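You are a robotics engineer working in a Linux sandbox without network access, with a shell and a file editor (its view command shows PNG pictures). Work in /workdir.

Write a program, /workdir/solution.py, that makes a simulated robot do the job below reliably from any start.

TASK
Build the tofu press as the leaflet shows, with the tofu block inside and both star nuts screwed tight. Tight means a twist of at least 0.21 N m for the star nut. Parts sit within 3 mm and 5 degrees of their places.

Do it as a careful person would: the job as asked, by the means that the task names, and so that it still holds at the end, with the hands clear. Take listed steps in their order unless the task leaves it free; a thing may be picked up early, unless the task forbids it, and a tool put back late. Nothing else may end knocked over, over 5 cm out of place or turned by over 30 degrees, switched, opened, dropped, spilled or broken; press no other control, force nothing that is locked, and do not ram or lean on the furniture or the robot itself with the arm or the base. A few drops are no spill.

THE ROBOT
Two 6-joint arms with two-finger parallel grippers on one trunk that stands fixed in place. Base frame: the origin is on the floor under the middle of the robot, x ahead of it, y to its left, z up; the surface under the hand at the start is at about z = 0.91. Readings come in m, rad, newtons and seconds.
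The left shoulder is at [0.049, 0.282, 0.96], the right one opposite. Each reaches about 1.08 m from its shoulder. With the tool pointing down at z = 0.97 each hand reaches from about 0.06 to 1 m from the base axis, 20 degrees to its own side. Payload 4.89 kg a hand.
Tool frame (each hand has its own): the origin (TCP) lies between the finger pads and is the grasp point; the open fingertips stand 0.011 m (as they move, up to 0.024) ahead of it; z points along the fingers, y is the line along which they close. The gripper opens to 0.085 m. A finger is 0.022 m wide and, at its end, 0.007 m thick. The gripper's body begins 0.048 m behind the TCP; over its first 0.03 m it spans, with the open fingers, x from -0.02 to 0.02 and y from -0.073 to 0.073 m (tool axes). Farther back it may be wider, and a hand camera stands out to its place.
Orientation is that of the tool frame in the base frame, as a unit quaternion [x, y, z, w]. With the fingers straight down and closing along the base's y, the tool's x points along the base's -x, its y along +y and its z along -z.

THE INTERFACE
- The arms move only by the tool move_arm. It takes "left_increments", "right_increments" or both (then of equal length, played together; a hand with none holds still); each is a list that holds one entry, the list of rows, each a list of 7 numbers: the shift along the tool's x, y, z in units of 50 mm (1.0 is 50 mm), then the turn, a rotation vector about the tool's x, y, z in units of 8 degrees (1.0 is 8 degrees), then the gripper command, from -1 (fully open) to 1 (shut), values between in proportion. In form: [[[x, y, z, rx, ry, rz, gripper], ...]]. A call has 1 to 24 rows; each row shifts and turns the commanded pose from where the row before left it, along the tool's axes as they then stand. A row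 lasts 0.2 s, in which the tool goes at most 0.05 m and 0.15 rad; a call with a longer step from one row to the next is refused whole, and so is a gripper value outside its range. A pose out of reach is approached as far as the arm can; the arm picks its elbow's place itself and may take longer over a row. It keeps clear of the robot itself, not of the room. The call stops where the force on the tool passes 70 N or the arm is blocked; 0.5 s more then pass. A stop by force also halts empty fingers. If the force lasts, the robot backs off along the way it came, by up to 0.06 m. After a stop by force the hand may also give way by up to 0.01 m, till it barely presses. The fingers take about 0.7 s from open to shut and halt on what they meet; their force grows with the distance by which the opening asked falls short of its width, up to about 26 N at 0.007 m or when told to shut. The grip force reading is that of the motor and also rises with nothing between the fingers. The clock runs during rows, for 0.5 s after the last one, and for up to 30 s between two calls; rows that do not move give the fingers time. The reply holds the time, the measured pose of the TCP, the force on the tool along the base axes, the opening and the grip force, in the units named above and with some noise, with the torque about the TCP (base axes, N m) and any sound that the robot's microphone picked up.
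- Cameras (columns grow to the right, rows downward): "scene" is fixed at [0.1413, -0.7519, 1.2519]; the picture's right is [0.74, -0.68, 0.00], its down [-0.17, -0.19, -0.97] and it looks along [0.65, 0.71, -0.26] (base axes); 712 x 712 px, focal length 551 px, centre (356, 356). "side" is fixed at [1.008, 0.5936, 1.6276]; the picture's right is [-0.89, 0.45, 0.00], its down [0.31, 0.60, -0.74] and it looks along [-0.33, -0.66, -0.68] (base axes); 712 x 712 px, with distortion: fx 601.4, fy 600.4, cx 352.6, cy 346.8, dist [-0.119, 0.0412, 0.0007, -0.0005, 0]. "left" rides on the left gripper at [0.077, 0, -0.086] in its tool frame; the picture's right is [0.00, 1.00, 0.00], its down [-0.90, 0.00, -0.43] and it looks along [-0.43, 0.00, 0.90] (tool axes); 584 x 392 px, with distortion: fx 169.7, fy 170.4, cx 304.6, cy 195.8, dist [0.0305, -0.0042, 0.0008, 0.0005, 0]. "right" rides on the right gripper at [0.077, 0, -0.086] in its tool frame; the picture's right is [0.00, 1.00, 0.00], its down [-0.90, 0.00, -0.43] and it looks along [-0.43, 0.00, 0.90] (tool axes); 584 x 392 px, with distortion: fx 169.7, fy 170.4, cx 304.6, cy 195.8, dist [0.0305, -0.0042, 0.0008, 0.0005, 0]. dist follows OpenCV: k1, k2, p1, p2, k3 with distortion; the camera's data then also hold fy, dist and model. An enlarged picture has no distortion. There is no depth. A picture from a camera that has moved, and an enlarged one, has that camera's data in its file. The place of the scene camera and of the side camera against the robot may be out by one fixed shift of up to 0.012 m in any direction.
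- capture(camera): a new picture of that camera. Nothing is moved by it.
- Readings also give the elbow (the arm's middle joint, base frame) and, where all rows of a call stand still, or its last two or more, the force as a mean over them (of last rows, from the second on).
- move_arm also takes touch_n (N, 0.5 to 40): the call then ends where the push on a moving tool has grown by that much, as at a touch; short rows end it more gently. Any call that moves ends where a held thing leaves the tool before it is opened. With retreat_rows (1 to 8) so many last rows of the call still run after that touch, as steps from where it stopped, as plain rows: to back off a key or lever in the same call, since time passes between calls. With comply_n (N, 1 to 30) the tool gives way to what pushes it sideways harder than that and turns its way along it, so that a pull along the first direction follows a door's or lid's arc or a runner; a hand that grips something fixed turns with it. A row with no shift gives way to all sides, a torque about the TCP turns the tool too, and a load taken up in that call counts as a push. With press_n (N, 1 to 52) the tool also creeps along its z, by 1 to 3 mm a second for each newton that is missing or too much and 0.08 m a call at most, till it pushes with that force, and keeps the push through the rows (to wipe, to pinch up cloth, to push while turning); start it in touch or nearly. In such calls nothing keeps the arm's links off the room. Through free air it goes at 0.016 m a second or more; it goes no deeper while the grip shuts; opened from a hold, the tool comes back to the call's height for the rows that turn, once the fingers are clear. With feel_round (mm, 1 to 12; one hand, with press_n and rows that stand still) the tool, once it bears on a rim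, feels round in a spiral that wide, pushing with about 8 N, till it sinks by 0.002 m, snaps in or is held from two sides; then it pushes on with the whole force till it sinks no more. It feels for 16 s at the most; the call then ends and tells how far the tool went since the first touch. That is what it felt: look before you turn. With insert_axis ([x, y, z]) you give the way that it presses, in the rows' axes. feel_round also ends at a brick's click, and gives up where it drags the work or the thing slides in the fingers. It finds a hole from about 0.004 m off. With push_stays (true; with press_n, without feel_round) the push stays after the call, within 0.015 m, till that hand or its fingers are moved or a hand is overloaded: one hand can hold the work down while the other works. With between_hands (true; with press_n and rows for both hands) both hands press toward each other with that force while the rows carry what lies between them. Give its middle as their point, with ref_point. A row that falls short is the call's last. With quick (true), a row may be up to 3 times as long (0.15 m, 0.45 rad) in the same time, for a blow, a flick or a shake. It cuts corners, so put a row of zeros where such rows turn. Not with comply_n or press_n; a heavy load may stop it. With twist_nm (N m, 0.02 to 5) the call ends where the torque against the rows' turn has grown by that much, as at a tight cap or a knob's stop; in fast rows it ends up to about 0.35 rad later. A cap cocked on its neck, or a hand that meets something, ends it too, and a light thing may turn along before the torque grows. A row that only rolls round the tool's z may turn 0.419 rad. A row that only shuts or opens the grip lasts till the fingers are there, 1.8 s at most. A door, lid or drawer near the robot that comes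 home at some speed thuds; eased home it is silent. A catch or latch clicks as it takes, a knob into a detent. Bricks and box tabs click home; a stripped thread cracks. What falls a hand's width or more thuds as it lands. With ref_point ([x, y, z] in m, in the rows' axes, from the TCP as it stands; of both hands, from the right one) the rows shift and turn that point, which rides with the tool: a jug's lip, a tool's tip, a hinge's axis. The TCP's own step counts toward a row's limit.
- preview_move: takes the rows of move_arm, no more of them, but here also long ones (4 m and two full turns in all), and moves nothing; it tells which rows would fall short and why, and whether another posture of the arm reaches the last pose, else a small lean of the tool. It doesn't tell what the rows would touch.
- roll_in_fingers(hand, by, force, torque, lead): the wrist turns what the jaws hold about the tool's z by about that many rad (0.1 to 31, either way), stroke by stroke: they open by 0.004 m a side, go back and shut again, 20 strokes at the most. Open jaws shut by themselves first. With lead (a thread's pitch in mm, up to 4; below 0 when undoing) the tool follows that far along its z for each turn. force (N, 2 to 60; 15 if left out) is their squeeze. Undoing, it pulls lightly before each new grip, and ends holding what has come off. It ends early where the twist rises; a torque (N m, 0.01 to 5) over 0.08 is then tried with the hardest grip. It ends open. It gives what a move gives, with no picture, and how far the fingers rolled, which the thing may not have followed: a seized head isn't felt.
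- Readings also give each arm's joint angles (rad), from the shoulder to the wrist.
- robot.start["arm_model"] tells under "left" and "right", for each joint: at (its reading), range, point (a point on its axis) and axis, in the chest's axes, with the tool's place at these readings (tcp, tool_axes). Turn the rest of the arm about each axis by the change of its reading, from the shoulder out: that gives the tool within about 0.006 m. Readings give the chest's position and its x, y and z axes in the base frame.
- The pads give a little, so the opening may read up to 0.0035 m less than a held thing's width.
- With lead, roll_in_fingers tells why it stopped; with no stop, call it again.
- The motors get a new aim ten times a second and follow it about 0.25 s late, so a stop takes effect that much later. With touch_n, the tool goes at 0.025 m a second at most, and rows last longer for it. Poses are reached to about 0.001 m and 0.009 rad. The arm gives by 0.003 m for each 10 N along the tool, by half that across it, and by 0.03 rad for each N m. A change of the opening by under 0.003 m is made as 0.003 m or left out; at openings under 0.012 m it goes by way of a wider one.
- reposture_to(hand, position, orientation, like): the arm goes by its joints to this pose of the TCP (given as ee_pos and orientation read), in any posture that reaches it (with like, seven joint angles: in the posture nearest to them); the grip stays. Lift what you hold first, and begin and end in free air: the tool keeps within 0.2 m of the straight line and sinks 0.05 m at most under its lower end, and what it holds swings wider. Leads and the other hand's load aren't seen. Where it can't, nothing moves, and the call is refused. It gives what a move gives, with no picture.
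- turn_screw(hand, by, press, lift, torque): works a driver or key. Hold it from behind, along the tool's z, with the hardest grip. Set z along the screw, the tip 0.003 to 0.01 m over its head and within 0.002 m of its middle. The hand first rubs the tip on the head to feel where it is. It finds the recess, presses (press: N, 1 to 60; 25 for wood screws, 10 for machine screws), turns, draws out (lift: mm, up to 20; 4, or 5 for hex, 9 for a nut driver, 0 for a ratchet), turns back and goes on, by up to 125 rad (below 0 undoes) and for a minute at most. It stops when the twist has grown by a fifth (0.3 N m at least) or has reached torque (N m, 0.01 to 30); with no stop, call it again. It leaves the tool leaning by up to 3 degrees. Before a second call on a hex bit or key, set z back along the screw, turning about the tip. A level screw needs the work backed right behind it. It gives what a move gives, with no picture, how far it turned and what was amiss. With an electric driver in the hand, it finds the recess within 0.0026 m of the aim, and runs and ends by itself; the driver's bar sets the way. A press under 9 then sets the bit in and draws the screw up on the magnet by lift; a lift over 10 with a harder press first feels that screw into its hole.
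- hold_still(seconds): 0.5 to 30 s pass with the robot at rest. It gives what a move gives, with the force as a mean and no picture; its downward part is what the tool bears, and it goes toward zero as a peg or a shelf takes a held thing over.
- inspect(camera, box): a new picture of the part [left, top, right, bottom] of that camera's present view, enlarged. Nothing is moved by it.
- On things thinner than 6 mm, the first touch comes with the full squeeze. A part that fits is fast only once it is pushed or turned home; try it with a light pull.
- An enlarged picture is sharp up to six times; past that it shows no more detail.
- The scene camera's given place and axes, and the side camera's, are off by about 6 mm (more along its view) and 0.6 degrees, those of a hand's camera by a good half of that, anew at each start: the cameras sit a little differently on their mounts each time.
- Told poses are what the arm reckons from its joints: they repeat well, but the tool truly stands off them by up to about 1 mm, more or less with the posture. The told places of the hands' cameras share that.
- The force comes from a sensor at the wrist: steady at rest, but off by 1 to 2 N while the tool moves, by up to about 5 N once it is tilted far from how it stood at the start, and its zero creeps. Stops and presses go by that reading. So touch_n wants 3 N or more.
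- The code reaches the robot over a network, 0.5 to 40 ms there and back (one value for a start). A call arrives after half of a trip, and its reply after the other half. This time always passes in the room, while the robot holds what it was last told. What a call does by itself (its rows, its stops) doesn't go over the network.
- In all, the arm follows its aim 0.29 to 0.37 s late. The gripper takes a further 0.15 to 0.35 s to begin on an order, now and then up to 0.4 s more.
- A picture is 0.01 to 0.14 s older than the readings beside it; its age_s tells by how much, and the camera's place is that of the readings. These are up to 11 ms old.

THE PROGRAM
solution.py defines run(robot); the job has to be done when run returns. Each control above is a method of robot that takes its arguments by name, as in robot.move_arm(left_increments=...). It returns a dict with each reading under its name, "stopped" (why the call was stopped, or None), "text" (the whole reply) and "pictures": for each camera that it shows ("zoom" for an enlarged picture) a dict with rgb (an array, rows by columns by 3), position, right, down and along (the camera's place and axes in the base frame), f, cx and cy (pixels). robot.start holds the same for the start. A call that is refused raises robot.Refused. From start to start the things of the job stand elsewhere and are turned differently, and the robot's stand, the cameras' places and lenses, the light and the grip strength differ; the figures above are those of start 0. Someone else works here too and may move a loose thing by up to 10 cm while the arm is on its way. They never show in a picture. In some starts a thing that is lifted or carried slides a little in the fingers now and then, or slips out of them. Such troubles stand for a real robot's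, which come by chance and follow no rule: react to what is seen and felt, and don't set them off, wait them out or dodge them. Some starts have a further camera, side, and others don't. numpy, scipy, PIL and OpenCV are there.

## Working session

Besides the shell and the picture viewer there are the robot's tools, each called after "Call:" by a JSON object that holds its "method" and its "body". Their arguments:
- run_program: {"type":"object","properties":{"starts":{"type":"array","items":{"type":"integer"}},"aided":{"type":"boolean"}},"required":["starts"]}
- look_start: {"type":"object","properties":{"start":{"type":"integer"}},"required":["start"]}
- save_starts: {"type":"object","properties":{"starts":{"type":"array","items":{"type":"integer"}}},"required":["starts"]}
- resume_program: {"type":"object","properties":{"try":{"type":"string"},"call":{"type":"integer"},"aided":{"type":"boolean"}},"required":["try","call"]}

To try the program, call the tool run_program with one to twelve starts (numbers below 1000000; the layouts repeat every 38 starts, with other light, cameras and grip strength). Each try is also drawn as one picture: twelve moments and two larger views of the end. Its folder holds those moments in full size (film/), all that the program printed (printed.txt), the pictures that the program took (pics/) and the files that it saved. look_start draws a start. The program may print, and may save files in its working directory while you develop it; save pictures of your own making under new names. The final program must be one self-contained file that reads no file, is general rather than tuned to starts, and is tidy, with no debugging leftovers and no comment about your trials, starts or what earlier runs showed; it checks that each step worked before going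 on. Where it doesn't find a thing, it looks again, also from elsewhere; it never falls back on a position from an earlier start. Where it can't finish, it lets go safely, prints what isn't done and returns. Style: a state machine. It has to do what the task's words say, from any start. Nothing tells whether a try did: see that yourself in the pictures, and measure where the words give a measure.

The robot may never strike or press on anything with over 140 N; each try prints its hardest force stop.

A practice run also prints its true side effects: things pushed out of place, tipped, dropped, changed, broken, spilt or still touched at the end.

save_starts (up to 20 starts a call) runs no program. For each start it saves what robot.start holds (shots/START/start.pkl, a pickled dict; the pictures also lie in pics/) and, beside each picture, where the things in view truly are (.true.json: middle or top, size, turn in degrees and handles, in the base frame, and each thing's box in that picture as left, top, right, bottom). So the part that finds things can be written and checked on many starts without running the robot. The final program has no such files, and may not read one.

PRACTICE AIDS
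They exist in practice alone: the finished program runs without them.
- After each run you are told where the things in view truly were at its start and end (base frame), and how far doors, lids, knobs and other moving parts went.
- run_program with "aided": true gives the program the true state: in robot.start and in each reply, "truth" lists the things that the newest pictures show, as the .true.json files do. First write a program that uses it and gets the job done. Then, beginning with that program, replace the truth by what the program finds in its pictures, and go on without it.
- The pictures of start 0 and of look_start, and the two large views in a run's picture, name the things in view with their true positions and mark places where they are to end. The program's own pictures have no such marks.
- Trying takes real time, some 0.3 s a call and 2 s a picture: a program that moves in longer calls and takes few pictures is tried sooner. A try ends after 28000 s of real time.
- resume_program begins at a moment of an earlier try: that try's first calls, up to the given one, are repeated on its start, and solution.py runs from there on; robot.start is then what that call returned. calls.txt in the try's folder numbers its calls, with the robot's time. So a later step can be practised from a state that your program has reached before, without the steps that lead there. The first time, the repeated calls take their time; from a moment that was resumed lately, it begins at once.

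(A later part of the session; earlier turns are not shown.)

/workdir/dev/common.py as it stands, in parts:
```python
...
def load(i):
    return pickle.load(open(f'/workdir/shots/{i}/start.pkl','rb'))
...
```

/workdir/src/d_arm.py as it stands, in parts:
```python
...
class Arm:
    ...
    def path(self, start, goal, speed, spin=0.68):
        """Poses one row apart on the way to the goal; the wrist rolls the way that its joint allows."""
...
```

```bash
cd /workdir; cat src/e_*.py src/f_*.py
```

```text
from c_vision import *  # build:drop
from d_arm import *  # build:drop


# ---------------------------------------------------------------------------
# What is known of the things on the counter
# ---------------------------------------------------------------------------

class Part:
    """A thing that rests on the counter or rides on a carrier: the base, the rack or an arm."""

    def __init__(self, kind, T, carrier=None):
        self.kind, self.home = kind, T
        self.put(T, carrier)

    def put(self, T, carrier):
        self.carrier = carrier
        self.local = inv(carrier.pose) @ T if carrier else T

    @property
    def pose(self):
        return self.carrier.pose @ self.local if self.carrier else self.local

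    @property
    def points(self):
        return apply(self.pose, self.kind.shape.point)


def racked_boards():
    """The boards that a full rack holds, with their poses in it."""
    return [(kind, shift(0, y * MM, RACK_FLOOR * MM)) for kind in (LONG, SHORT) for y in RACK_SLOTS[kind.name]]


def loaded(kind, riders):
    shape = Shape().join(kind.shape, np.eye(4))
    for rider, local in riders:
        shape.join(rider.shape, local)
    return shape


class Scene:
    """All parts that have been found, and the ways to find them in a view."""

    LEAST_SUPPORT = {BASE: 0.47, RACK: 0.47, GRID: 0.68, LID: 0.58, TOFU: 0.6, BAR: 0.54, NUT: 0.6}

    def __init__(self):
        self.parts = []

    def first(self, kind):
        return next((part for part in self.parts if part.kind is kind), None)

    def riders(self, carrier, kind=None):
        return [part for part in self.parts if part.carrier is carrier and kind in (None, part.kind)]

    def loose(self, kind):
        return [part for part in self.parts
                if part.kind is kind and (part.carrier is None or part.carrier is self.first(RACK))]

    def shape(self, part):
        return loaded(part.kind, [(rider.kind, rider.local) for rider in self.riders(part)])

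    def others(self, part):
        return [other for other in self.parts if part is None or part not in (other, other.carrier)]

    def boxes(self, without=None):
        return [box for part in self.others(without) for box in part.kind.shape.boxes_at(part.pose)]

    def points(self, without=None):
        return np.vstack([part.points for part in self.others(without)] or [np.zeros((0, 3))])

    def measure(self, views, part, reach, sigma=FLAT, **options):
        """Fit a part and its riders to the views, starting from where it is believed to be."""
        return fit(views, self.shape(part), part.pose, self.boxes(part), reach, sigma, **options)

    def scan(self, view, kinds):
        """Look all over the view for these kinds, and move or add the parts that it shows."""
        sightings = []
        for kind in kinds:
            known = self.first(kind) if kind in (BASE, RACK) else None
            shape = self.shape(known) if known else loaded(kind, racked_boards() if kind is RACK else [])
            rest = shift(z=COUNTER + (DISH_FLOOR * MM if kind is TOFU else 0))
            for guess in candidates(view, shape, rest, kind.colours, 2 * math.pi if known else kind.period, 4):
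                result = fit([view], shape, guess)
                if (result.support > self.LEAST_SUPPORT[kind] and result.seen > 0.6
                        and view.tint(shape, result.pose, [], kind.colours) > 0.3):
                    sightings.append((result.support, kind, result.pose))
        fresh = []
        for _, kind, T in sorted(sightings, key=lambda sighting: -sighting[0]):
            stale = [part for part in self.loose(kind) if part not in fresh]
            taken = [box for part in self.parts if part not in stale and part.carrier not in stale
                     for box in part.kind.shape.boxes_at(part.pose)]
            if clearance(lattice(kind.shape.boxes_at(T), (-0.8, -0.4, 0, 0.4, 0.8)), taken) < -MM:
                continue
            nearest = min(stale, key=lambda part: norm((part.pose - T)[:2, 3]), default=None)
            room = sum(part.kind is kind for part in self.parts) < max(1, len(kind.seats))
            if nearest and (not room or norm((nearest.pose - T)[:2, 3]) < 25 * MM):
                nearest.put(T, None)
                fresh.append(nearest)
            elif room:
                fresh.append(self.add(kind, T))
        return fresh

    def add(self, kind, T):
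        part = Part(kind, T)
        self.parts.append(part)
        if kind is RACK:
            self.parts += [Part(board, T @ local, part) for board, local in racked_boards()]
        return part


# ---------------------------------------------------------------------------
# The cameras
# ---------------------------------------------------------------------------

def told_pose(picture):
    axes = np.stack([picture["right"], picture["down"], picture["along"]], 1)
    return pose(picture["position"], Rotation.from_matrix(axes).as_matrix())


class Camera:
    def __init__(self, robot, name):
        picture = robot.start["pictures"][name]
        self.robot, self.name, self.told = robot, name, told_pose(picture)
        self.f, self.centre = picture["f"], np.array([picture["cx"], picture["cy"]])
        self.size = np.array(np.shape(picture["rgb"])[1::-1])

    def zoom(self, T, points, margin):
        """An enlarged picture that frames the points, the camera standing at this pose."""
        local = apply(inv(T), points)
        pixels = (local[:, :2] / np.maximum(local[:, 2:], 20 * MM) * self.f + self.centre).clip(0, self.size)
        half = np.minimum(np.maximum(np.ptp(pixels, axis=0) / 2 + margin, self.size / 12 + 1), self.size / 2)
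        middle = ((pixels.min(0) + pixels.max(0)) / 2).clip(half, self.size - half)
        box = np.r_[middle - half, middle + half].astype(int).tolist()
        return self.robot.inspect(camera=self.name, box=box)["pictures"]["zoom"]


class FixedCamera(Camera):
    """The scene camera. It is brought into line with a thing that a hand's camera has placed."""

    ERROR = np.r_[[12 * MM] * 3, [0.7 * DEG] * 3]

    def __init__(self, robot):
        super().__init__(robot, "scene")
        self.pose, self.aligned = self.told, False

    def look(self, points, blinds):
        return View(self.zoom(self.pose, points, 8 if self.aligned else 25), self.pose, blinds)

    def align(self, view, shape, T, boxes):
        """Move the view's camera so that it shows the shape at this pose. Tells whether that worked."""
        pivot = pose(30 * MM * UP, (inv(T) @ view.camera)[:3, :3])
        stages = [(3 * MM, self.ERROR / 6)] if self.aligned else [(25 * MM, self.ERROR), (3 * MM, self.ERROR)]
        for reach, sigma in stages:
            result = fit([view], shape, T, boxes, reach, sigma, pivot)
            view.camera = T @ inv(result.pose) @ view.camera
        self.aligned = result.support > 0.5 and result.seen > 0.3
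        self.pose = view.camera if self.aligned else self.told
        return self.aligned


class HandCamera(Camera):
    """A hand's camera and what has been learnt of how it truly sits on its mount."""

    MOUNT_ERROR = np.r_[[3 * MM] * 3, [0.4 * DEG] * 3]
    ARM_ERROR = np.r_[[0.3 * MM] * 3, [0.05 * DEG] * 3]

    def __init__(self, arm):
        super().__init__(arm.robot, arm.side)
        self.arm, self.calibrated = arm, False
        self.nominal = self.mount = inv(arm.pose) @ self.told

    def look(self, points, margin=8):
        """An enlarged view of those of the points that the hand does not hide."""
        camera = self.arm.pose @ self.mount
        shown = ~hidden(points, camera[:3, 3], self.arm.boxes)
        picture = self.zoom(camera, points[shown] if shown.any() else points, margin)
        camera = told_pose(picture) @ inv(self.nominal) @ self.mount
        return View(picture, camera, self.arm.boxes)

    def vantage(self, target, distance, azimuth):
        """A tool pose in reach from which the camera looks at the target, as steeply as it can."""
        outward = unit((target - self.arm.shoulder) * [1, 1, 0])
        for lean in np.arange(0, 46, 7.5) * DEG:
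            T = turn(*np.cross(outward, UP) * lean) @ downward(azimuth)
            T[:3, 3] = target - T[:3, :3] @ (self.mount[:3, 3] + distance * UP)
            T[2, 3] = max(T[2, 3], TRANSIT)
            if self.arm.kinematics.allows(T, 15 * MM):
                return T
        return None

    def calibrate(self, views, shape, T, boxes):
        """Learn the mount from views of one resting thing. Tells that thing's pose."""
        tools = [view.camera @ inv(self.mount) for view in views]
        for reach in (8 * MM, 2.5 * MM, 1 * MM):
            sightings = []
            for view, tool in zip(views, tools):
                view.camera = tool @ self.mount
                result = fit([view], shape, T, boxes, reach, LOOSE)
                if result.support > 0.35:
                    spread = np.linalg.inv(result.information + np.diag(LOOSE ** -2)) + np.diag(self.ARM_ERROR ** 2)
                    sightings.append((tool, inv(view.camera) @ result.pose, np.linalg.cholesky(np.linalg.inv(spread))))
            if len(sightings) < 2:
                raise Trouble(f"the {self.arm.side} camera could not be calibrated")

            def solution(p, start=T):
                return self.nominal @ twist(p[:6] * self.MOUNT_ERROR), start @ shift(*p[6:8]) @ turn(z=p[8])

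            def residuals(p):
                mount, T = solution(p)
                return np.concatenate([p[:6]] + [untwist(inv(T) @ tool @ mount @ seen) @ root
                                                 for tool, seen, root in sightings])

            self.mount, T = solution(least_squares(residuals, np.zeros(9), x_scale="jac", loss="soft_l1").x)
        self.calibrated = True
        return T
from e_scene import *  # build:drop


# ---------------------------------------------------------------------------
# Choosing how to take hold
# ---------------------------------------------------------------------------

HOVER = 3.5 * MM
OPEN_BY, RELEASE_BY = 18 * MM, 6 * MM

Hold = collections.namedtuple("Hold", "cost arm tool width")
Plan = collections.namedtuple("Plan", "cost arm tool width seat")
Pull = collections.namedtuple("Pull", "cost thing handle hold step angle")


def holds(kind, arms):
    """The ways to hold a kind of part: the tool's pose in the part's frame, at a cost."""
    grip = kind.grip
    for arm, spin, offset, tilt in itertools.product(arms, kind.turns, grip.offsets, grip.tilts):
        tool = (spin @ shift(offset * MM, 0, grip.height * MM) @ downward(0, tilt * DEG)
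                @ shift(z=-fingertip(grip.width * MM)))
        cost = grip.offsets.index(offset) + grip.tilts.index(tilt) + 3 * arms.index(arm)
        yield Hold(cost, arm, tool, grip.width * MM)


def lowest_carry(kind):
    """How far down on the base the fingers can take a part: those that it fills the mould with stay outside."""
    seat = kind.seats[0][2, 3]
    return max(seat, (WALL_TOP + 2 - kind.grip.height) * MM) if kind in (GRID, TOFU) else seat


def slid(pull, share=1.0):
    """The move that a thing has made after this share of a pull."""
    return about(pull.thing.pose[:3, 3], shift(*pull.step * share) @ turn(z=pull.angle * share))


class Planner:
    """Picks an arm and a hold that reach and keep the hand clear, both where a part is and where it goes."""

    def __init__(self, scene, arms):
        self.scene, self.shoulders = scene, np.array([arm.shoulder for arm in arms])
        self.kit = self.shoulders[:, :2].astype(np.float32)

    def note_kit(self):
        """Nothing unknown stands between the robot and the parts that were seen."""
        self.kit = cv2.convexHull(np.vstack([self.kit, self.scene.points()[:, :2]]).astype(np.float32))[:, 0]

    def beyond_kit(self, points):
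        return max([0.0] + [-cv2.pointPolygonTest(self.kit, (float(x), float(y)), True) for x, y, _ in points])

    def reach_cost(self, arm, T, lift):
        slack = min(arm.kinematics.slack(T), arm.kinematics.slack(shift(z=lift) @ T))
        return max(0.0, 30 * MM - slack) / (8 * MM) if slack > 6 * MM else math.inf

    def room_cost(self, arm, T, gap, points):
        """The cost of the hand standing at a pose, from what it comes near."""
        if not arm.kinematics.allows(T, 0):
            return math.inf
        boxes = hand_shape(gap).boxes_at(T)
        corners = lattice(boxes)
        room = clearance(points[np.linalg.norm(points - T[:3, 3], axis=1) < 0.2], boxes)
        if room < 0 or corners[:, 2].min() < COUNTER + MM:
            return math.inf
        beyond = self.beyond_kit(corners[corners[:, 2] < TRANSIT])
        return max(0.0, 5 * MM - room) / MM + max(0.0, beyond - 25 * MM) / (5 * MM)

    def placings(self, part, seats, arms, base):
        """The plans whose arm reaches the seat with the base at this pose, the cheapest first."""
        kind, plans = part.kind, []
        for hold, seat in itertools.product(holds(kind, arms), seats):
            for spin in kind.turns:
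                low = base @ shift(z=lowest_carry(kind) - seat[2, 3]) @ seat @ spin @ hold.tool
                lift = kind.entry + 2 * HOVER - lowest_carry(kind)
                plans.append(Plan(hold.cost + self.reach_cost(hold.arm, low, lift), *hold[1:], seat @ spin))
        return sorted((plan for plan in plans if plan.cost < math.inf), key=lambda plan: plan.cost)

    def plan(self, part, seats, arms, moved=None, move=np.eye(4)):
        """The best plan for a part, or None. The rack or the base may be thought of as moved."""
        base = self.scene.first(BASE)
        place = (move if moved is base else np.eye(4)) @ base.pose
        start = (move if moved and moved is part.carrier else np.eye(4)) @ part.pose
        lift = part.kind.size[2] + 6 * MM if part.carrier else 20 * MM
        points = np.vstack([apply(move, other.points) if moved and moved in (other, other.carrier) else other.points
                            for other in self.scene.others(part)])
        plans = [plan._replace(cost=plan.cost + self.reach_cost(plan.arm, start @ plan.tool, lift))
                 for plan in self.placings(part, seats, arms, place)]
        best = Plan(math.inf, None, None, None, None)
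        for plan in sorted(plans, key=lambda plan: plan.cost):
            if plan.cost >= best.cost:
                break
            low = place @ shift(z=lowest_carry(part.kind) - plan.seat[2, 3]) @ plan.seat @ plan.tool
            cost = plan.cost + self.room_cost(plan.arm, low, plan.width + RELEASE_BY, points)
            if cost < best.cost:
                cost += self.room_cost(plan.arm, start @ plan.tool, plan.width + OPEN_BY, points)
                cost += abs(plan.arm.kinematics.roll(low) - plan.arm.kinematics.roll(start @ plan.tool)) / 3
            if cost < best.cost:
                best = plan._replace(cost=cost)
        return best if best.arm else None

    def pull(self, part, seats, arms):
        """The least slide of the rack or the base that gives a plan for the part, or None."""
        things = [self.scene.first(BASE)] + ([part.carrier] if part.carrier else [])
        pulls = []
        for thing in things:
            toward = self.shoulders.mean(0) - thing.pose[:3, 3]
            angles = (0, -12, 12, -24, 24) if thing.kind is RACK else (0,)
            for swing, length, angle in itertools.product(range(-60, 61, 20), (15, 25, 35, 44), angles):
                step = turn(z=swing * DEG)[:3, :3] @ unit(toward * [1, 1, 0]) * length * MM
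                pulls.append(Pull((length + abs(angle)) / 6, thing, None, None, step, angle * DEG))
        best = Pull(math.inf, *[None] * 5)
        for pull in sorted(pulls, key=lambda pull: pull.cost):
            if pull.cost >= best.cost:
                break
            if not self.can_slide(pull):
                continue
            plan = self.plan(part, seats, arms, pull.thing, slid(pull))
            if plan and pull.cost + plan.cost < best.cost:
                handle, hold = self.handle(pull, arms)
                if handle:
                    best = pull._replace(cost=pull.cost + plan.cost, handle=handle, hold=hold)
        return best if best.thing else None

    def can_slide(self, pull):
        """Whether a slide stays near the thing's first place, off the other parts and within the kit."""
        thing = pull.thing
        total = slid(pull) @ thing.pose
        if norm((total - thing.home)[:2, 3]) > 45 * MM or abs(heading(inv(thing.home) @ total)) > 25 * DEG:
            return False
        outline = [(thing.pose, thing.kind.size / 2)]
        points = self.scene.points(thing) * [1, 1, 0] + COUNTER * UP
        least = min(clearance(points, outline), 3 * MM)
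        return (all(clearance(apply(inv(slid(pull, share)), points), outline) >= least for share in (0.3, 0.6, 1))
                and self.beyond_kit(apply(slid(pull), lattice(outline))) < 8 * MM)

    def handle(self, pull, arms):
        """The part by which a thing is best slid, and the hold on it."""
        thing = pull.thing
        handles = self.scene.riders(thing, BAR) or [thing] if thing.kind is BASE else self.scene.riders(thing)
        best = (math.inf, None, None)
        for handle in handles:
            points = np.vstack([part.points for part in self.scene.parts if part is not handle])
            for hold in holds(handle.kind, arms):
                T = handle.pose @ hold.tool
                cost = (hold.cost + norm((T - thing.pose)[:2, 3]) / (20 * MM)
                        + self.reach_cost(hold.arm, T, 40 * MM) + self.reach_cost(hold.arm, slid(pull) @ T, 40 * MM))
                if cost < best[0] and abs(hold.arm.kinematics.roll(T)) + abs(pull.angle) < 2.85:
                    cost += self.room_cost(hold.arm, T, hold.width + OPEN_BY, points)
                    best = (cost, handle, hold) if cost < best[0] else best
        return best[1:]
```

```bash
cd /workdir; cat src/g_*.py; cat dev/hooks.py
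```

```text
from f_plan import *  # build:drop


# ---------------------------------------------------------------------------
# The job, as a state machine
# ---------------------------------------------------------------------------

State = enum.Enum("State", "SURVEY PLAN FIND PULL FETCH CARRY INSERT SCREW TIGHTEN CHECK RECOVER GIVE_UP FINISH DONE")

LOOKOUTS = [(0.43, -0.17), (0.8, 0.1), (0.6, 0.0), (0.9, 0.25), (0.4, 0.1), (0.7, -0.25), (0.65, 0.3), (0.35, -0.3)]
TRIES = 7
TIGHT = 0.42

NEAR = np.array([3 * MM, 3 * MM, 1 * MM, 0.1 * DEG, 0.1 * DEG, 2 * DEG])
GRIPPED = np.array([1.5 * MM, 1 * MM, 1.5 * MM, 0.3 * DEG, 0.4 * DEG, 0.4 * DEG])
SLID = np.array([8 * MM, 1 * MM, 8 * MM, 0.3 * DEG, 6 * DEG, 0.4 * DEG])
SEATED = np.array([1 * MM, 1 * MM, 1 * MM, 0.5 * DEG, 0.5 * DEG, 1 * DEG])
SEARCH = [(0, 0), (0, 0), (1, 0), (-1, 0), (0, 1), (0, -1)]


def foot(kind):
    """The two ends of a part's underside."""
    return np.array([[-0.5, 0, 0], [0.5, 0, 0]]) * kind.size


def on_counter(T):
    return shift(*T[:2, 3], COUNTER) @ turn(z=heading(T))


def refit(views, shape, T, boxes, near, far, **options):
    """Fit a shape as it is expected to stand, unless the views speak clearly for a larger move."""
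    small, large = (fit(views, shape, T, boxes, reach, sigma, axes=UPRIGHT, **options)
                    for reach, sigma in ((MM, near), (10 * MM, far)))
    return large if large.support > small.support + (0.03 if len(views) > 1 else 0.08) else small


class Job:
    def __init__(self, robot):
        self.arms = [Arm(robot, "right"), Arm(robot, "left")]
        self.cameras = {arm: HandCamera(arm) for arm in self.arms}
        self.watcher = FixedCamera(robot)
        self.scene = Scene()
        self.planner = Planner(self.scene, self.arms)
        self.parked = set()
        self.step = self.tries = 0
        self.part = self.plan = self.pull = None
        self.built = []

    arm = property(lambda self: self.arms[0])
    camera = property(lambda self: self.cameras[self.arm])
    base = property(lambda self: self.scene.first(BASE))
    kind = property(lambda self: LEAFLET[self.step])

    def run(self, state):
        while state is not State.DONE:
            try:
                state = getattr(self, "on_" + state.name.lower())()
            except (Trouble, self.arm.robot.Refused) as trouble:
                print(f"{state.name.lower()}: {trouble}")
                self.tries += 1
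                state = (State.DONE if state in (State.GIVE_UP, State.FINISH) else
                         State.RECOVER if self.tries < TRIES else State.GIVE_UP)

    # -- Arms and cameras ---------------------------------------------------

    def park(self, arm):
        if arm not in self.parked:
            spot = arm.shoulder + [0.31, math.copysign(0.34, arm.shoulder[1]), 0.29]
            arm.travel(shift(*spot) @ downward(math.pi), TRANSIT)
            self.parked.add(arm)

    def use(self, arm):
        """Work with this arm from now on; the other one stands aside."""
        self.arms.sort(key=lambda other: other is not arm)
        self.park(self.arms[1])
        self.parked.discard(arm)

    def overlook(self, spot, kinds):
        """Look down on a spot from high up and scan for these kinds. Tells the parts seen."""
        target = np.array([spot[0], spot[1], COUNTER])
        options = [(arm, self.cameras[arm].vantage(target, 0.42, math.pi)) for arm in self.arms]
        options = [(arm, T) for arm, T in options if T is not None]
        if not options:
            return []
        arm, T = min(options, key=lambda option: option[1][2, 2] + 0.05 * self.arms.index(option[0]))
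        self.use(arm)
        arm.opening = OPENING
        arm.travel(T, TRANSIT)
        return self.scene.scan(self.camera.look(target + np.c_[circle(0.27), np.zeros(24)]), kinds)

    def calibrate(self):
        """Look at the base with the wrist turned three ways, to learn how the camera sits."""
        base, views = self.base, []
        target = apply(base.pose, [0, 0, DECK * MM])
        outward = math.atan2(*(target - self.arm.shoulder)[1::-1])
        for turned, aside in ((180, 0), (70, 0.05), (290, -0.05)):
            T = self.camera.vantage(target + base.pose[:3, 0] * aside, 0.27, outward + turned * DEG)
            if T is not None:
                self.arm.opening = OPENING
                self.arm.travel(T, TRANSIT)
                views.append(self.camera.look(base.points, 15))
        base.put(self.camera.calibrate(views, self.scene.shape(base), base.pose, self.scene.boxes(base)), None)

    def locate(self, view, part, reach):
        """Refresh a resting part's pose from a view. Tells how far it moved, or None if it isn't there."""
        result = self.scene.measure([view], part, reach)
        if result.support < 0.42 or result.seen < 0.15:
            return None
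        moved = np.linalg.norm(apply(result.pose, foot(part.kind)) - apply(part.pose, foot(part.kind)), axis=1).max()
        part.put(result.pose, part.carrier)
        return moved

    def approach(self, part, hold):
        """Bring the open fingers over a part and look. Tells whether it is still about where it was."""
        arm = self.arm
        arm.opening = hold.width + OPEN_BY
        lift = part.kind.size[2] - part.kind.grip.height * MM + 30 * MM
        for _ in range(3):
            arm.travel(arm.within_reach(shift(z=lift) @ part.pose @ hold.tool, 6 * MM), TRANSIT)
            things = [part.carrier, part] if part.carrier else [part]
            view = self.camera.look(np.vstack([thing.points for thing in things]), 20)
            moved = [self.locate(view, thing, reach) for thing, reach in zip(things, (12 * MM, 3 * MM))]
            if None in moved:
                return False
            if sum(moved) < 6 * MM:
                return True
        return False

    def seize(self, part, hold):
        """Go down round a part and shut the fingers on it."""
        arm, goal = self.arm, part.pose @ hold.tool
        arm.move(shift(z=part.kind.size[2] - part.kind.grip.height * MM + 8 * MM) @ goal, speed=CARRY)
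        if arm.feel(goal, SLOW):
            raise Trouble(f"the fingers met something on the way to the {part.kind.name}")
        arm.grip(part.kind.grip.squeeze * MM)
        if not part.kind.grip.squeeze and abs(arm.gap - hold.width) > 3.5 * MM:
            raise Trouble(f"the fingers missed the {part.kind.name}")

    def let_go(self, width, lift):
        self.arm.grip(width + RELEASE_BY)
        self.arm.lift(lift, 2 * SLOW)

    # -- Placing ------------------------------------------------------------

    def free_seats(self):
        return [seat for seat in self.kind.seats
                if not any(part.kind is self.kind and norm((part.local - seat)[:2, 3]) < 20 * MM for part in self.built)]

    def watch(self, reach):
        """Look at the press and the part from the hand and from the side, and refresh the press's pose."""
        part, base, scene = self.part, self.base, self.scene
        points = np.vstack([base.points, part.points])
        views = [self.camera.look(points), self.watcher.look(points, self.arm.boxes)]
        base.put(on_counter(base.pose), None)
        shape = loaded(BASE, [(other.kind, other.local) for other in self.built])
        boxes = part.kind.shape.boxes_at(part.pose) + [box for other in scene.others(base)
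                                                       for box in other.kind.shape.boxes_at(other.pose)]
        press = fit(views[:1], shape, base.pose, boxes, reach, NEAR)
        if press.support < 0.35:
            raise Trouble("the press is not where it was")
        base.put(press.pose, None)
        return views if self.watcher.align(views[1], shape, base.pose, boxes) else views[:1]

    def observe(self, reach):
        """Refresh the press's pose and the way that the part sits in the fingers."""
        part, tool = self.part, self.plan.tool
        views = self.watch(reach)
        pads = shift(*tool[:3, 3]) @ turn(z=heading(tool))
        slide = untwist(inv(pads) @ tool @ part.local @ pads) * [1, 0, 1, 0, 1, 0]
        start = self.arm.pose @ inv(tool) @ pads @ twist(slide) @ inv(pads)
        shape = tofu_shape(self.arm.gap / MM - 0.7) if part.kind is TOFU else part.kind.shape
        held = refit(views, shape, start, self.scene.boxes(part), GRIPPED, SLID, pivot=pads)
        if held.support < 0.3:
            raise Trouble(f"the {part.kind.name} is not in the fingers")
        part.put(held.pose, self.arm)

    def tool_for(self, height, offset=(0, 0)):
        """The tool's pose that holds the part over its seat, its underside at this height on the base."""
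        seat = self.plan.seat
        return self.base.pose @ shift(z=height - seat[2, 3]) @ seat @ shift(*offset) @ inv(self.part.local)

    def heights(self):
        """How high on the base the two ends of the part's underside are."""
        return apply(inv(self.base.pose) @ self.part.pose, foot(self.kind))[:, 2]

    def line_up(self, offset=(0, 0)):
        """Hover just over the entry, as exactly as the pictures and the arm allow."""
        arm, kind = self.arm, self.kind
        for _ in range(3):
            if self.heights().min() > kind.entry + 5 * HOVER:
                arm.move(self.tool_for(kind.entry + 4 * HOVER), speed=CARRY)
            if arm.feel(self.tool_for(kind.entry + HOVER, offset), SLOW):
                arm.lift(3 * HOVER, SLOW)
            self.observe(3 * MM)
            error = untwist(inv(arm.pose) @ self.tool_for(kind.entry + HOVER, offset))
            if norm(error[:3]) < 2.5 * MM and norm(error[3:]) < 1 * DEG:
                break
        arm.settle(self.tool_for(kind.entry + HOVER, offset), apply(self.part.local, foot(kind)), kind.play)

    # -- States -------------------------------------------------------------

    def on_survey(self):
        for spot in LOOKOUTS + [None]:
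            kinds = [kind for kind in (BASE, RACK, GRID, TOFU, LID, BAR, NUT)
                     if sum(part.kind is kind for part in self.scene.parts) < max(1, len(kind.seats))]
            if not kinds:
                self.planner.note_kit()
                return State.PLAN
            if spot is None:
                raise Trouble("not found: " + ", ".join(kind.name for kind in kinds))
            self.overlook(spot, kinds)

    def on_plan(self):
        if self.step == len(LEAFLET):
            return State.FINISH
        parts = [part for part in self.scene.parts if part.kind is self.kind and part not in self.built]
        self.part = max(parts, key=lambda part: (part.carrier is self.base, norm(part.pose[:2, 3])))
        seats = self.free_seats()
        if self.kind is NUT:
            seats = [max(seats, key=lambda seat: norm((self.base.pose @ seat)[:2, 3]))]
        self.plan = self.planner.plan(self.part, seats, self.arms)
        if not self.plan or self.plan.cost > 12:
            self.pull = self.planner.pull(self.part, seats, self.arms)
            if self.pull and (not self.plan or self.pull.cost < self.plan.cost):
                return State.PULL
        if not self.plan:
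            raise Trouble(f"no way to take the {self.kind.name}")
        return State.FETCH

    def on_find(self):
        thing = self.part.carrier or self.part
        for spot in [thing.pose[:2, 3]] + sorted(LOOKOUTS, key=lambda spot: norm(spot - thing.pose[:2, 3])):
            if thing in self.overlook(spot, [thing.kind]):
                return State.PLAN
        raise Trouble(f"the {thing.kind.name} was not found")

    def on_pull(self):
        pull, hold = self.pull, self.pull.hold
        self.use(hold.arm)
        if not self.camera.calibrated:
            self.calibrate()
        if not self.approach(pull.handle, hold):
            self.part = pull.handle
            raise Trouble(f"the {pull.thing.kind.name} is not where it was")
        self.seize(pull.handle, hold)
        start = self.arm.aim
        self.arm.play([slid(pull, share) @ start for share in np.linspace(0, 1, 17)[1:]], touch_n=14)
        pull.thing.put(on_counter(self.arm.pose @ inv(start) @ pull.thing.pose), None)
        self.let_go(hold.width, 50 * MM)
        self.locate(self.camera.look(pull.thing.points, 15), pull.thing, 8 * MM)
        return State.PLAN

    def on_fetch(self):
        part, plan = self.part, self.plan
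        self.use(plan.arm)
        if not self.camera.calibrated:
            self.calibrate()
        if not self.approach(part, plan):
            raise Trouble(f"the {part.kind.name} is not where it was")
        self.seize(part, plan)
        lift = part.kind.size[2] + 6 * MM if part.carrier else 20 * MM
        part.put(part.pose, self.arm)
        self.arm.lift(12 * MM, SLOW)
        self.arm.lift(lift - 12 * MM, CARRY)
        return State.CARRY

    def on_carry(self):
        arm = self.arm
        goal = arm.within_reach(self.tool_for(HEADROOM - COUNTER))
        arm.travel(goal, goal[2, 3], CARRY)
        self.observe(10 * MM)
        return State.SCREW if self.kind is NUT else State.INSERT

    def on_insert(self):
        arm, kind, part = self.arm, self.kind, self.part
        lowest = lowest_carry(kind)
        for offset in SEARCH:
            self.line_up(np.multiply(offset, 0.9 * MM))
            arm.feel(shift(z=lowest - self.heights().mean()) @ arm.aim, CREEP, kind.push)
            self.observe(2 * MM)
            if self.heights().max() < lowest + 2.5 * MM:
                part.put(self.base.pose @ self.plan.seat, self.base)
                self.let_go(self.plan.width, 30 * MM)
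                return State.CHECK
            arm.lift(kind.entry + 2 * HOVER - self.heights().min(), SLOW)
        raise Trouble(f"the {kind.name} does not go in")

    def on_screw(self):
        arm = self.arm
        self.line_up()
        arm.play([arm.aim] * 8, press_n=6)
        if abs(self.heights().mean() - STUD_TOP * MM) > 2.5 * MM:
            raise Trouble("the nut does not sit on its stud")
        self.part.put(self.base.pose @ self.plan.seat, self.base)
        for _ in range(4):
            if arm.call("roll_in_fingers", by=31, lead=1.25, torque=0.22):
                return State.TIGHTEN
        raise Trouble("the nut turns without coming down")

    def on_tighten(self):
        """Bear down on the nut, so that the press can't turn on the counter, and twist."""
        arm = self.arm
        arm.grip(0)
        rest = arm.read("wrist_torque")[2]
        arm.move(shift(z=-6 * MM) @ arm.aim, speed=CREEP)
        for _ in range(30):
            arm.play([arm.aim @ turn(z=3 * DEG)])
            if arm.read("wrist_torque")[2] - rest > TIGHT:
                self.let_go(arm.gap + 8 * MM, 40 * MM)
                return State.CHECK
        raise Trouble("the nut does not get tight")

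    def on_check(self):
        part, base = self.part, self.base
        views = self.watch(5 * MM)
        boxes = self.scene.boxes(part)
        if part.kind is NUT:
            part.put(max((fit(views, NUT.shape, part.pose @ turn(z=a * DEG), boxes, 3 * MM) for a in (-20, 0, 20)),
                         key=lambda result: result.support).pose, base)
        result = refit(views, part.kind.shape, part.pose, boxes, SEATED, LOOSE)
        corners = lattice(part.kind.shape.boxes)
        off = np.abs(apply(result.pose, corners) - apply(part.pose, corners)).max(0)
        if result.support < 0.35 or off[2] > 2.5 * MM or off.max() > 4 * MM:
            part.put(result.pose, base)
            raise Trouble(f"the {part.kind.name} does not sit in its place")
        self.built.append(part)
        self.step, self.tries = self.step + 1, 0
        return State.PLAN

    def on_recover(self):
        if self.part is None:
            return State.SURVEY
        if self.part.carrier is self.arm:
            return State.GIVE_UP
        self.let_go(self.arm.gap, 40 * MM)
        return State.FIND

    def on_give_up(self):
        print("Not done: " + ", ".join(kind.name for kind in LEAFLET[self.step:]))
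        return State.DONE

    def on_finish(self):
        self.park(self.arm)
        print("The press is built.")
        return State.DONE


def run(robot):
    Job(robot).run(State.SURVEY)
"""Development harness: logs states, moves and fits, and keeps every view with its fits."""
import sys,os,time,pickle,traceback; sys.path[:0]=['/workdir/src','/workdir/dev']
import g_job, e_scene, c_vision, d_arm, f_plan
from g_job import *
np.set_printoptions(suppress=True,linewidth=220,precision=2)
U=np.r_[[MM]*3,[DEG]*3]
VIEWS=[]; T0=time.time(); JOB=[None]; CALLS=[0]
LOG=[None]; SIM=[0]
def P(*a):
    if LOG[0] is None: LOG[0]=open('log.txt','w')
    print(f'[{CALLS[0]}]',*a,file=LOG[0],flush=True)
def print_(*a): P('PRINT',*a); print(*a)
g_job.print=print_
class Proxy:
    def __init__(s,robot): s._r=robot; s.start=robot.start; s.Refused=robot.Refused; s.last=robot.start
    def __getattr__(s,name):
        f=getattr(s._r,name)
        def call(**k):
            CALLS[0]+=1; r=f(**k); s.last=r; SIM[0]=r.get('time_s',SIM[0])
            extra={a:b for a,b in r.items() if not a.startswith(('left_','right_','chest','text','pictures','truth','stopped','time_s')) and 'joints allow' not in a and 'times;' not in a}
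            if r.get('stopped') or extra: P('   !',name,r.get('stopped'),extra,*[f"{h[0]}F {r[h+'_contact_force']} gap {r[h+'_finger_gap']}" for h in('left','right') if h+'_increments' in k or k.get('hand')==h])
            return r
        return call
def name_of(shape):
    for k in(BASE,RACK,LONG,SHORT,GRID,TOFU,LID,BAR,NUT):
        n=len(k.shape.samples)
        if shape is k.shape or len(shape.samples)>=n and np.allclose(shape.samples[:n],k.shape.samples): return k.name
    return 'tofu'
_fit=c_vision.fit
def fit_(views,shape,T,boxes=(),reach=6*MM,sigma=FLAT,pivot=np.eye(4),axes=IN_PLANE):
    r=_fit(views,shape,T,boxes,reach,sigma,pivot,axes)
    f=sys._getframe(1)
    while f.f_code.co_name in('measure','<genexpr>','refit'): f=f.f_back
    caller=f.f_code.co_name
    for view in views:
        if hasattr(view,'log'): view.log['fits'].append(dict(name=name_of(shape),caller=caller,samples=shape.samples.astype(np.float32),own=shape.boxes,T=T,boxes=list(boxes),reach=reach,sigma=sigma,pivot=pivot,axes=axes,result=r,camera=view.camera))
    if caller!='scan' or r.support>.45:
        P(f"     v{'+'.join(str(v.log['n']) for v in views)} {caller} {name_of(shape)} r{reach/MM:.0f} sup {r.support:.2f} seen {r.seen:.2f} d",untwist(inv(T)@r.pose)/U, np.round(r.pose[:3,3],3).tolist() if caller=='scan' else '')
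    return r
for m in(g_job,e_scene): m.fit=fit_
_View=c_vision.View
class View_(_View):
    def __init__(s,picture,camera,blinds=()):
        super().__init__(picture,camera,blinds)
        pic={k:v for k,v in picture.items() if k!='rgb'}; pic['png']=cv2.imencode('.png',np.asarray(picture['rgb']))[1]
        s.log=dict(n=len(VIEWS),call=CALLS[0],pic=pic,camera=camera,blinds=list(blinds),fits=[]); VIEWS.append(s.log)
e_scene.View=View_
def wrap_(cls,name,before=None,after=None):
    f=getattr(cls,name)
    def g(s,*a,**k):
        n=CALLS[0]
        if before: before(s,*a,**k)
        r=f(s,*a,**k)
        if after: after(s,r,CALLS[0]-n,*a,**k)
        return r
    setattr(cls,name,g)
def truth_rel(job):
    tr=job.arm.robot.last.get('truth') or []
    return '; '.join(f"{t['name'][:9]} {t['centre']} {t['yaw']:.0f} t{t['tilt']}" for t in tr if job.part and t['name'][:4] in(job.part.kind.name[:4],'pres'))
KINDS={k.name:k for k in vars(g_job).values() if isinstance(k,Kind)}
class Saver(pickle.Pickler):
    def persistent_id(s,o):
        if isinstance(o,Kind): return o.name
        if isinstance(o,Proxy): return 'robot'
        if isinstance(o,dict) and 'left_ee_pos' in o: return 'reading'
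def entering(s,st):
    P(f'== {st.name} step {s.step} {s.arm.side} sim {SIM[0]} real {time.time()-T0:.0f} cpu {time.process_time():.0f}')
    os.makedirs('states',exist_ok=True); Saver(open(f'states/{CALLS[0]}.pkl','wb')).dump((s,st.name,CALLS[0]))
for st in State:
    if st is not State.DONE: wrap_(Job,'on_'+st.name.lower(),lambda s,st=st:entering(s,st))
def restore(path,robot):
    class Loader(pickle.Unpickler):
        def persistent_load(s,k): return robot if k=='robot' else robot.start if k=='reading' else KINDS[k]
    job,name,CALLS[0]=Loader(open(path,'rb')).load(); return job,State[name]
def planned(s,r,n):
    if s.plan and s.step<10: P('   plan',s.kind.name,s.plan.arm.side,'cost %.1f'%s.plan.cost,'tool',untwist(s.plan.tool)[:3]/MM,'tilt %.0f'%math.degrees(math.acos(-s.plan.tool[2,2].clip(-1,1))),'seat',s.plan.seat[:3,3]/MM)
    if r is State.PULL: P('   pull',s.pull.thing.kind.name,s.pull.step/MM,s.pull.angle/DEG)
wrap_(Job,'on_plan',None,planned)
wrap_(Arm,'settle',None,lambda s,r,n,goal,points,tol:P('     settle',n,'calls, miss',((apply(goal,points)-apply(s.pose,points))/MM).round(2).tolist()))
wrap_(Arm,'feel',None,lambda s,r,n,goal,*a,**k:P('     feel',r,'short',(s.pose-goal)[:3,3]/MM,'F',s.read('contact_force'),'M',s.read('wrist_torque')))
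wrap_(Arm,'grip',None,lambda s,r,n,o:P('     grip',round(o/MM,1),'gap',s.gap,s.read('gripper_force')))
wrap_(HandCamera,'calibrate',None,lambda s,r,n,*a:P('   mount',s.arm.side,untwist(inv(s.nominal)@s.mount)/U,'base',r[:2,3].round(4).tolist(),heading(r)/DEG))
wrap_(Job,'observe',None,lambda s,r,n,*a:P('     part in seat',untwist(inv(s.base.pose@s.plan.seat)@s.part.pose)/U,'in hand',untwist(s.plan.tool@s.part.local)/U))
def truth_line(s,*a):
    tr=s.arm.robot.last.get('truth') or []
    if s.part is None or not tr: return
    c=apply(s.part.pose,[0,0,s.part.kind.size[2]/2])
    t=min(tr,key=lambda t:norm(np.array(t['centre'])-c))
    P('     truth',t['name'],'off',(np.array(t['centre'])-c)/MM,{k:v for k,v in t.items() if k in('yaw','tilt')},'yaw believed %.1f'%(heading(s.part.pose)/DEG))
wrap_(Job,'on_insert',truth_line,truth_line); wrap_(Job,'on_check',None,truth_line)
def run(robot,job=Job,resume=None):
    try:
        if resume: JOB[0],state=restore(resume,Proxy(robot)); JOB[0].__class__=job
        else: JOB[0],state=job(Proxy(robot)),State.SURVEY
        JOB[0].run(state)
    except Exception: traceback.print_exc(file=sys.stdout)
    finally:
        P('end real %.0f cpu %.0f'%(time.time()-T0,time.process_time()))
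        for v in VIEWS:
            for f in v['fits']: f['result']=tuple(f['result'])
        pickle.dump(VIEWS,open('views.pkl','wb'))
```

View /workdir/start0/pics/000_scene.png

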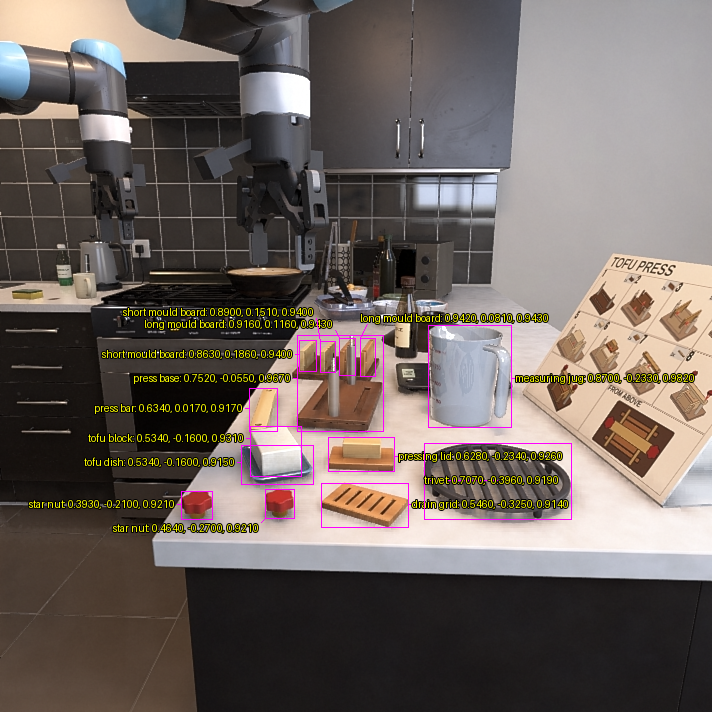

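```bash
cd /workdir; cat dev/x3.py dev/x3a.py dev/sumlog.py dev/show.py dev/common.py; ls runs/025_start33 runs/025_start33/film; cat runs/025_start33/printed.txt | tail -20
```

```text
"""Drop experiment: open the fingers somewhere on the way, then take pictures."""
import sys,os; sys.path[:0]=['/workdir/src','/workdir/dev']
import hooks
from hooks import *
K=int(os.getcwd().split('start')[-1]); rng=np.random.default_rng(K); DATA=[]
DROPS=[(0,1,2,3,7,8,9),(2,3,4,5,6,8),(4,5,6,7,8,9),(6,7,8,9)][K%4]
def drop(job,share):
    arm=job.arm; goal=arm.within_reach(job.tool_for(HEADROOM-COUNTER)); low=job.tool_for(job.kind.entry+2*HOVER)
    way=[arm.aim,arm.within_reach(shift(z=max(0,goal[2,3]-arm.aim[2,3]))@arm.aim),goal,low]
    poses=[T for a,b in zip(way,way[1:]) for T in arm.path(a,b,CARRY)]
    k=int(share*(len(poses)-1)); 
    if k>18: arm.play(poses[:k-18]); poses=poses[k-18:]; k=18
    poses=(poses+[poses[-1]]*4)[:k+4]; rows=[]; aim=arm.aim; wide=job.plan.width+4*MM
    for i,T in enumerate(poses):
        st,aim=untwist(inv(aim)@T),T
        rows.append([*(st[:3]/ROW_SHIFT).tolist(),*(st[3:]/ROW_TURN).tolist(),1-2*(wide if i>=k else arm.opening)/OPENING])
    arm.reading=arm.robot.move_arm(**{arm.side+'_increments':[rows]}); arm.aim=arm.pose; arm.opening=wide
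    arm.play([arm.aim]*3)
class X(Job):
    def on_carry(s):
        if s.step not in DROPS: return Job.on_carry(s)
        share=rng.uniform(); drop(s,share); part,arm=s.part,s.arm; last=part.pose
        part.put(last,None); s.scene.parts.remove(part); ns=[]; tr={}
        target=np.r_[last[:2,3],COUNTER]
        arm.lift(TRANSIT-arm.aim[2,3])
        for d in((0,0,0),(-.1,-.08,0),(-.08,.1,0)):
            T=s.camera.vantage(target+d,.36,math.pi)
            if T is None: continue
            arm.opening=OPENING; arm.travel(T,TRANSIT)
            ns.append(s.camera.look(target+np.c_[circle(.2),np.zeros(24)]).log['n']); tr[ns[-1]]=arm.robot.last.get('truth')
        sv=s.watcher.look(target+np.c_[circle(.18),np.arange(24)%2*.1],arm.boxes).log['n']
        DATA.append(dict(step=s.step,kind=part.kind.name,share=share,last=last,views=ns,scene=sv,aligned=s.watcher.aligned,truth=tr,
                         parts=[(p.kind.name,p.pose) for p in s.scene.parts]))
        pickle.dump(DATA,open('data.pkl','wb'))
        s.step+=1
        return State.PLAN if s.step<10 else State.DONE
    def on_recover(s):
        if s.part in s.scene.parts: s.scene.parts.remove(s.part)
        s.let_go(s.arm.gap,40*MM); s.step+=1
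        return State.PLAN if s.step<10 else State.DONE
    def on_screw(s): return State.DONE
def run(robot): hooks.run(robot,X)
import sys,glob; sys.path[:0]=['/workdir/src','/workdir/dev']
from show import *
NAMES={'long board':'long mould','short board':'short mould','drain grid':'drain grid','tofu':'tofu block','lid':'pressing lid','bar':'press bar','star nut':'star nut'}
def cases():
    for f in sorted(glob.glob('/workdir/runs/026_*/data.pkl')):
        run=f.split('/')[-2]; D=pickle.load(open(f,'rb')); V=views(run); old=[]
        for d in D:
            T=[t for tr in d['truth'].values() for t in tr or [] if t['name'].startswith(NAMES[d['kind']])]
            known=[p[:3,3] for n,p in d['parts'] if n==d['kind']]
            T=[t for t in T if not any(norm((np.array(t['centre'])-k)[:2])<.006 and t['tilt']<3 for k in known) and not any(norm(np.array(t['centre'])-o)<.006 for o in old)]
            t=min(T,key=lambda t:norm(np.array(t['centre'][:2])-d['last'][:2,3])) if T else None
            if t: old.append(np.array(t['centre']))
            yield run,d,V,t
if __name__=='__main__':
    tiles=[]
    for run,d,V,t in cases():
        if not t: print(run,d['step'],'none'); continue
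        c=np.array(t['centre']); print(len(tiles),run[9:],d['step'],d['kind'],'share %.2f'%d['share'],'z',round((c[2]-.91)*1000),'tilt',t['tilt'],'foot',round((t['foot_top_z'][0]-.91)*1000),'away',round(norm((c-d['last'][:3,3])[:2])*1000))
        view,rgb=mk(V[d['scene']]); p=view.project(c).astype(int); r=int(.085*view.f/norm(c-view.eye))
        im=cv2.resize(np.pad(rgb,((400,400),(400,400),(0,0)))[p[1]+400-r:p[1]+400+r,p[0]+400-r:p[0]+400+r],(225,225),interpolation=cv2.INTER_AREA)
        cv2.putText(im,str(len(tiles)),(4,16),0,.55,(255,255,0),2); tiles.append(im)
    save('m.png',sheet(tiles,8))
"""sumlog.py RUN : one line per step."""
import sys,glob,re
for d in sorted(glob.glob(f'/workdir/runs/{sys.argv[1]}*')):
    L=open(d+'/log.txt').read().splitlines(); steps={}; step=0; st=None
    for l in L:
        m=re.search(r'== (\w+) step (\d+) (\w+) sim ([\d.]+)',l)
        if m: st,step=m[1],int(m[2]); s=steps.setdefault(step,dict(t=float(m[4]),ev=[],n=0,al=[],held=[],hand=None,chk=0,w=[])); s['arm']=m[3][0]
        if m and st in('PULL',): s['ev'].append(st)
        if not steps: continue
        s=steps[step]; sup=re.search(r'sup ([\d.]+)',l)
        if 'settle' in l: s['n']+=1
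        if ' align ' in l and 'r25' not in l: s['al'].append(float(sup[1]))
        if ' watch ' in l: s['w'].append(float(sup[1]))
        if ' observe ' in l: s['held'].append(float(sup[1]))
        if ' on_check ' in l: s['chk']=max(s['chk'],float(sup[1]))
        if 'in hand' in l: s['hand']=[float(v) for v in re.findall(r'-?[\d.]+',l.split('in hand')[1])]
        if 'PRINT' in l: s['ev'].append(l.replace('PRINT ','').replace('the commanded pose is now the measured one','')[:110])
    out=[]
    for k,s in steps.items():
        if k>9: out.append(' '.join(s['ev'])); continue
        held=[max(s['held'][i:i+2]) for i in range(0,len(s['held']),2)]
        slid=f" hand({s['hand'][0]:.0f},{s['hand'][2]:.0f},{s['hand'][4]:.0f}°)" if s['hand'] and max(abs(s['hand'][0]),abs(s['hand'][2]),abs(s['hand'][4])*1.5)>2 else ''
        low=''.join(f" {n}{min(v):.2f}" for n,v,t in(('al',s['al'],.55),('w',s['w'],.55),('held',held,.55),('chk',[s['chk']],.55)) if v and min(v)<t)
        out.append(f"{k}{s['arm']}"+(f" x{s['n']}" if s['n']!=1 else '')+slid+low+''.join(' {'+e+'}' for e in s['ev']))
    print(d.split('/')[-1],' | '.join(out),L[-1].split(']')[1])
"""show.py RUN n n n ... : draws the last fit of each thing on those views."""
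import sys,glob,pickle; sys.path[:0]=['/workdir/src','/workdir/dev']
from c_vision import *
from common import save
np.set_printoptions(suppress=True,linewidth=220,precision=2)
U=np.r_[[MM]*3,[DEG]*3]
def views(run): return pickle.load(open(glob.glob(f'/workdir/runs/{run}*/views.pkl')[0],'rb'))
def mk(v):
    pic=dict(v['pic'],rgb=cv2.imdecode(v['pic']['png'],1)); return View(pic,v['fits'][-1]['camera'] if v['fits'] else v['camera'],v['blinds']),pic['rgb']
def shape_of(f):
    s=Shape(); s.samples=f['samples'].astype(float); s.boxes=f['own']; return s
def draw(view,rgb,items,k=1.5):
    im=cv2.resize(rgb,None,fx=k,fy=k,interpolation=cv2.INTER_CUBIC)
    for shape,T,boxes in items:
        tr=Trace([view],shape,T,boxes,1*MM)
        if not len(tr.weight): continue
        w=tr.match(np.zeros(len(tr.weight)),.35*MM)[1]
        for q,s in zip((view.project(tr.points)+.5)*k-.5,w): cv2.circle(im,(int(q[0]*16),int(q[1]*16)),12,(0,255,0) if s>.4 else (255,0,255),-1,cv2.LINE_AA,4)
    return im
def sheet(ims,cols):
    H=max(i.shape[0] for i in ims); rows=[]
    for k in range(0,len(ims),cols): rows.append(np.hstack([np.pad(i,((0,H-i.shape[0]),(0,4),(0,0))) for i in ims[k:k+cols]]))
    W=max(r.shape[1] for r in rows); return np.vstack([np.pad(r,((0,4),(0,W-r.shape[1]),(0,0))) for r in rows])
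if __name__=='__main__':
    V=views(sys.argv[1]); ims=[]; ns=sys.argv[2:]; k=1 if len(ns)>4 else 1.5
    for n in ns:
        v=V[int(n)]; view,rgb=mk(v); best={}
        for f in v['fits']:
            key=(f['name'],tuple(np.round(f['result'][0][:2,3]/.025)))
            if f['caller']=='scan' and f['result'][1]<.47: continue
            if key not in best or f['result'][1]>best[key]['result'][1]: best[key]=f
        im=draw(view,rgb,[(shape_of(f),f['result'][0],f['boxes']) for f in best.values()],k)
        cv2.putText(im,n,(4,16),0,.6,(255,255,0),2); ims.append(im)
    save('m.png',sheet(ims,3 if len(ns)>4 else 2))
import json, pickle, glob, numpy as np, cv2
def load(i):
    return pickle.load(open(f'/workdir/shots/{i}/start.pkl','rb'))
def truth(i):
    out={}
    for f in glob.glob(f'/workdir/shots/{i}/pics/*.true.json'):
        for t in json.load(open(f))['things']:
            out[(t['name'],tuple(t['centre']))]=t
    return list(out.values())
def save(name,rgb):
    cv2.imwrite('/workdir/viz/'+name, np.ascontiguousarray(rgb[...,::-1]))
runs/025_start33:
calls.txt
film
film.png
log.txt
pics
printed.txt
solution.py
states
views.pkl

runs/025_start33/film:
00_0s.png
01_30s.png
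02_51s.png
03_77s.png
04_101s.png
05_130s.png
06_158s.png
07_197s.png
08_245s.png
09_310s.png
10_480s.png
11_670s.png
The press is built.
```

```bash
cd /workdir; cat runs/029_start13/log.txt | head -40; grep -n "grip\|PRINT" runs/025_start33/log.txt | sed -n 1,30p; python3 - <<'E'
import sys; sys.path[:0]=['dev']
from common import *
import os
P=[]
for i in sorted(map(int,os.listdir('shots'))):
    s=load(i); p=s['pictures']['scene']; P.append([i,*p['position'],*p['along'],p['f'],'side' in s['pictures']])
np.set_printoptions(suppress=True,precision=2,linewidth=200)
P=np.array(P,float); print(P.min(0),P.max(0),len(P))
E
```

```text
33:[18]      grip 0.0 gap 0.0101 33.3
56:[36]      grip 16.0 gap 0.016 0.0
70:[44]      grip 0.0 gap 0.0101 33.4
92:[58]      grip 16.0 gap 0.016 0.0
106:[66]      grip 0.0 gap 0.0101 33.8
128:[84]      grip 16.0 gap 0.016 0.0
142:[93]      grip 0.0 gap 0.0101 33.6
164:[109]      grip 16.0 gap 0.016 0.0
177:[119]      grip 0.0 gap 0.0549 33.8
199:[133]      grip 61.0 gap 0.0613 0.0
212:[141]      grip 44.5 gap 0.0456 2.8
234:[155]      grip 58.0 gap 0.0585 0.3
247:[164]      grip 0.0 gap 0.0221 33.8
269:[178]      grip 28.0 gap 0.028 0.0
282:[186]      grip 0.0 gap 0.026 33.9
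304:[199]      grip 32.0 gap 0.0319 0.2
317:[208]      grip 0.0 gap 0.0297 33.5
335:[224]      grip 0.0 gap 0.03 34.0
336:[229]      grip 44.0 gap 0.0437 0.1
351:[237]      grip 0.0 gap 0.0297 34.2
369:[252]      grip 0.0 gap 0.0297 34.0
370:[256]      grip 43.7 gap 0.0437 0.1
382:[260] PRINT The press is built.
[  0.    -0.33  -0.75   1.22  -0.58  -0.97  -0.48 551.4    1.  ] [ 37.     1.31   1.29   1.59   0.94   0.71  -0.19 978.1    1.  ] 38cat: runs/029_start13/log.txt: No such file or directory
```

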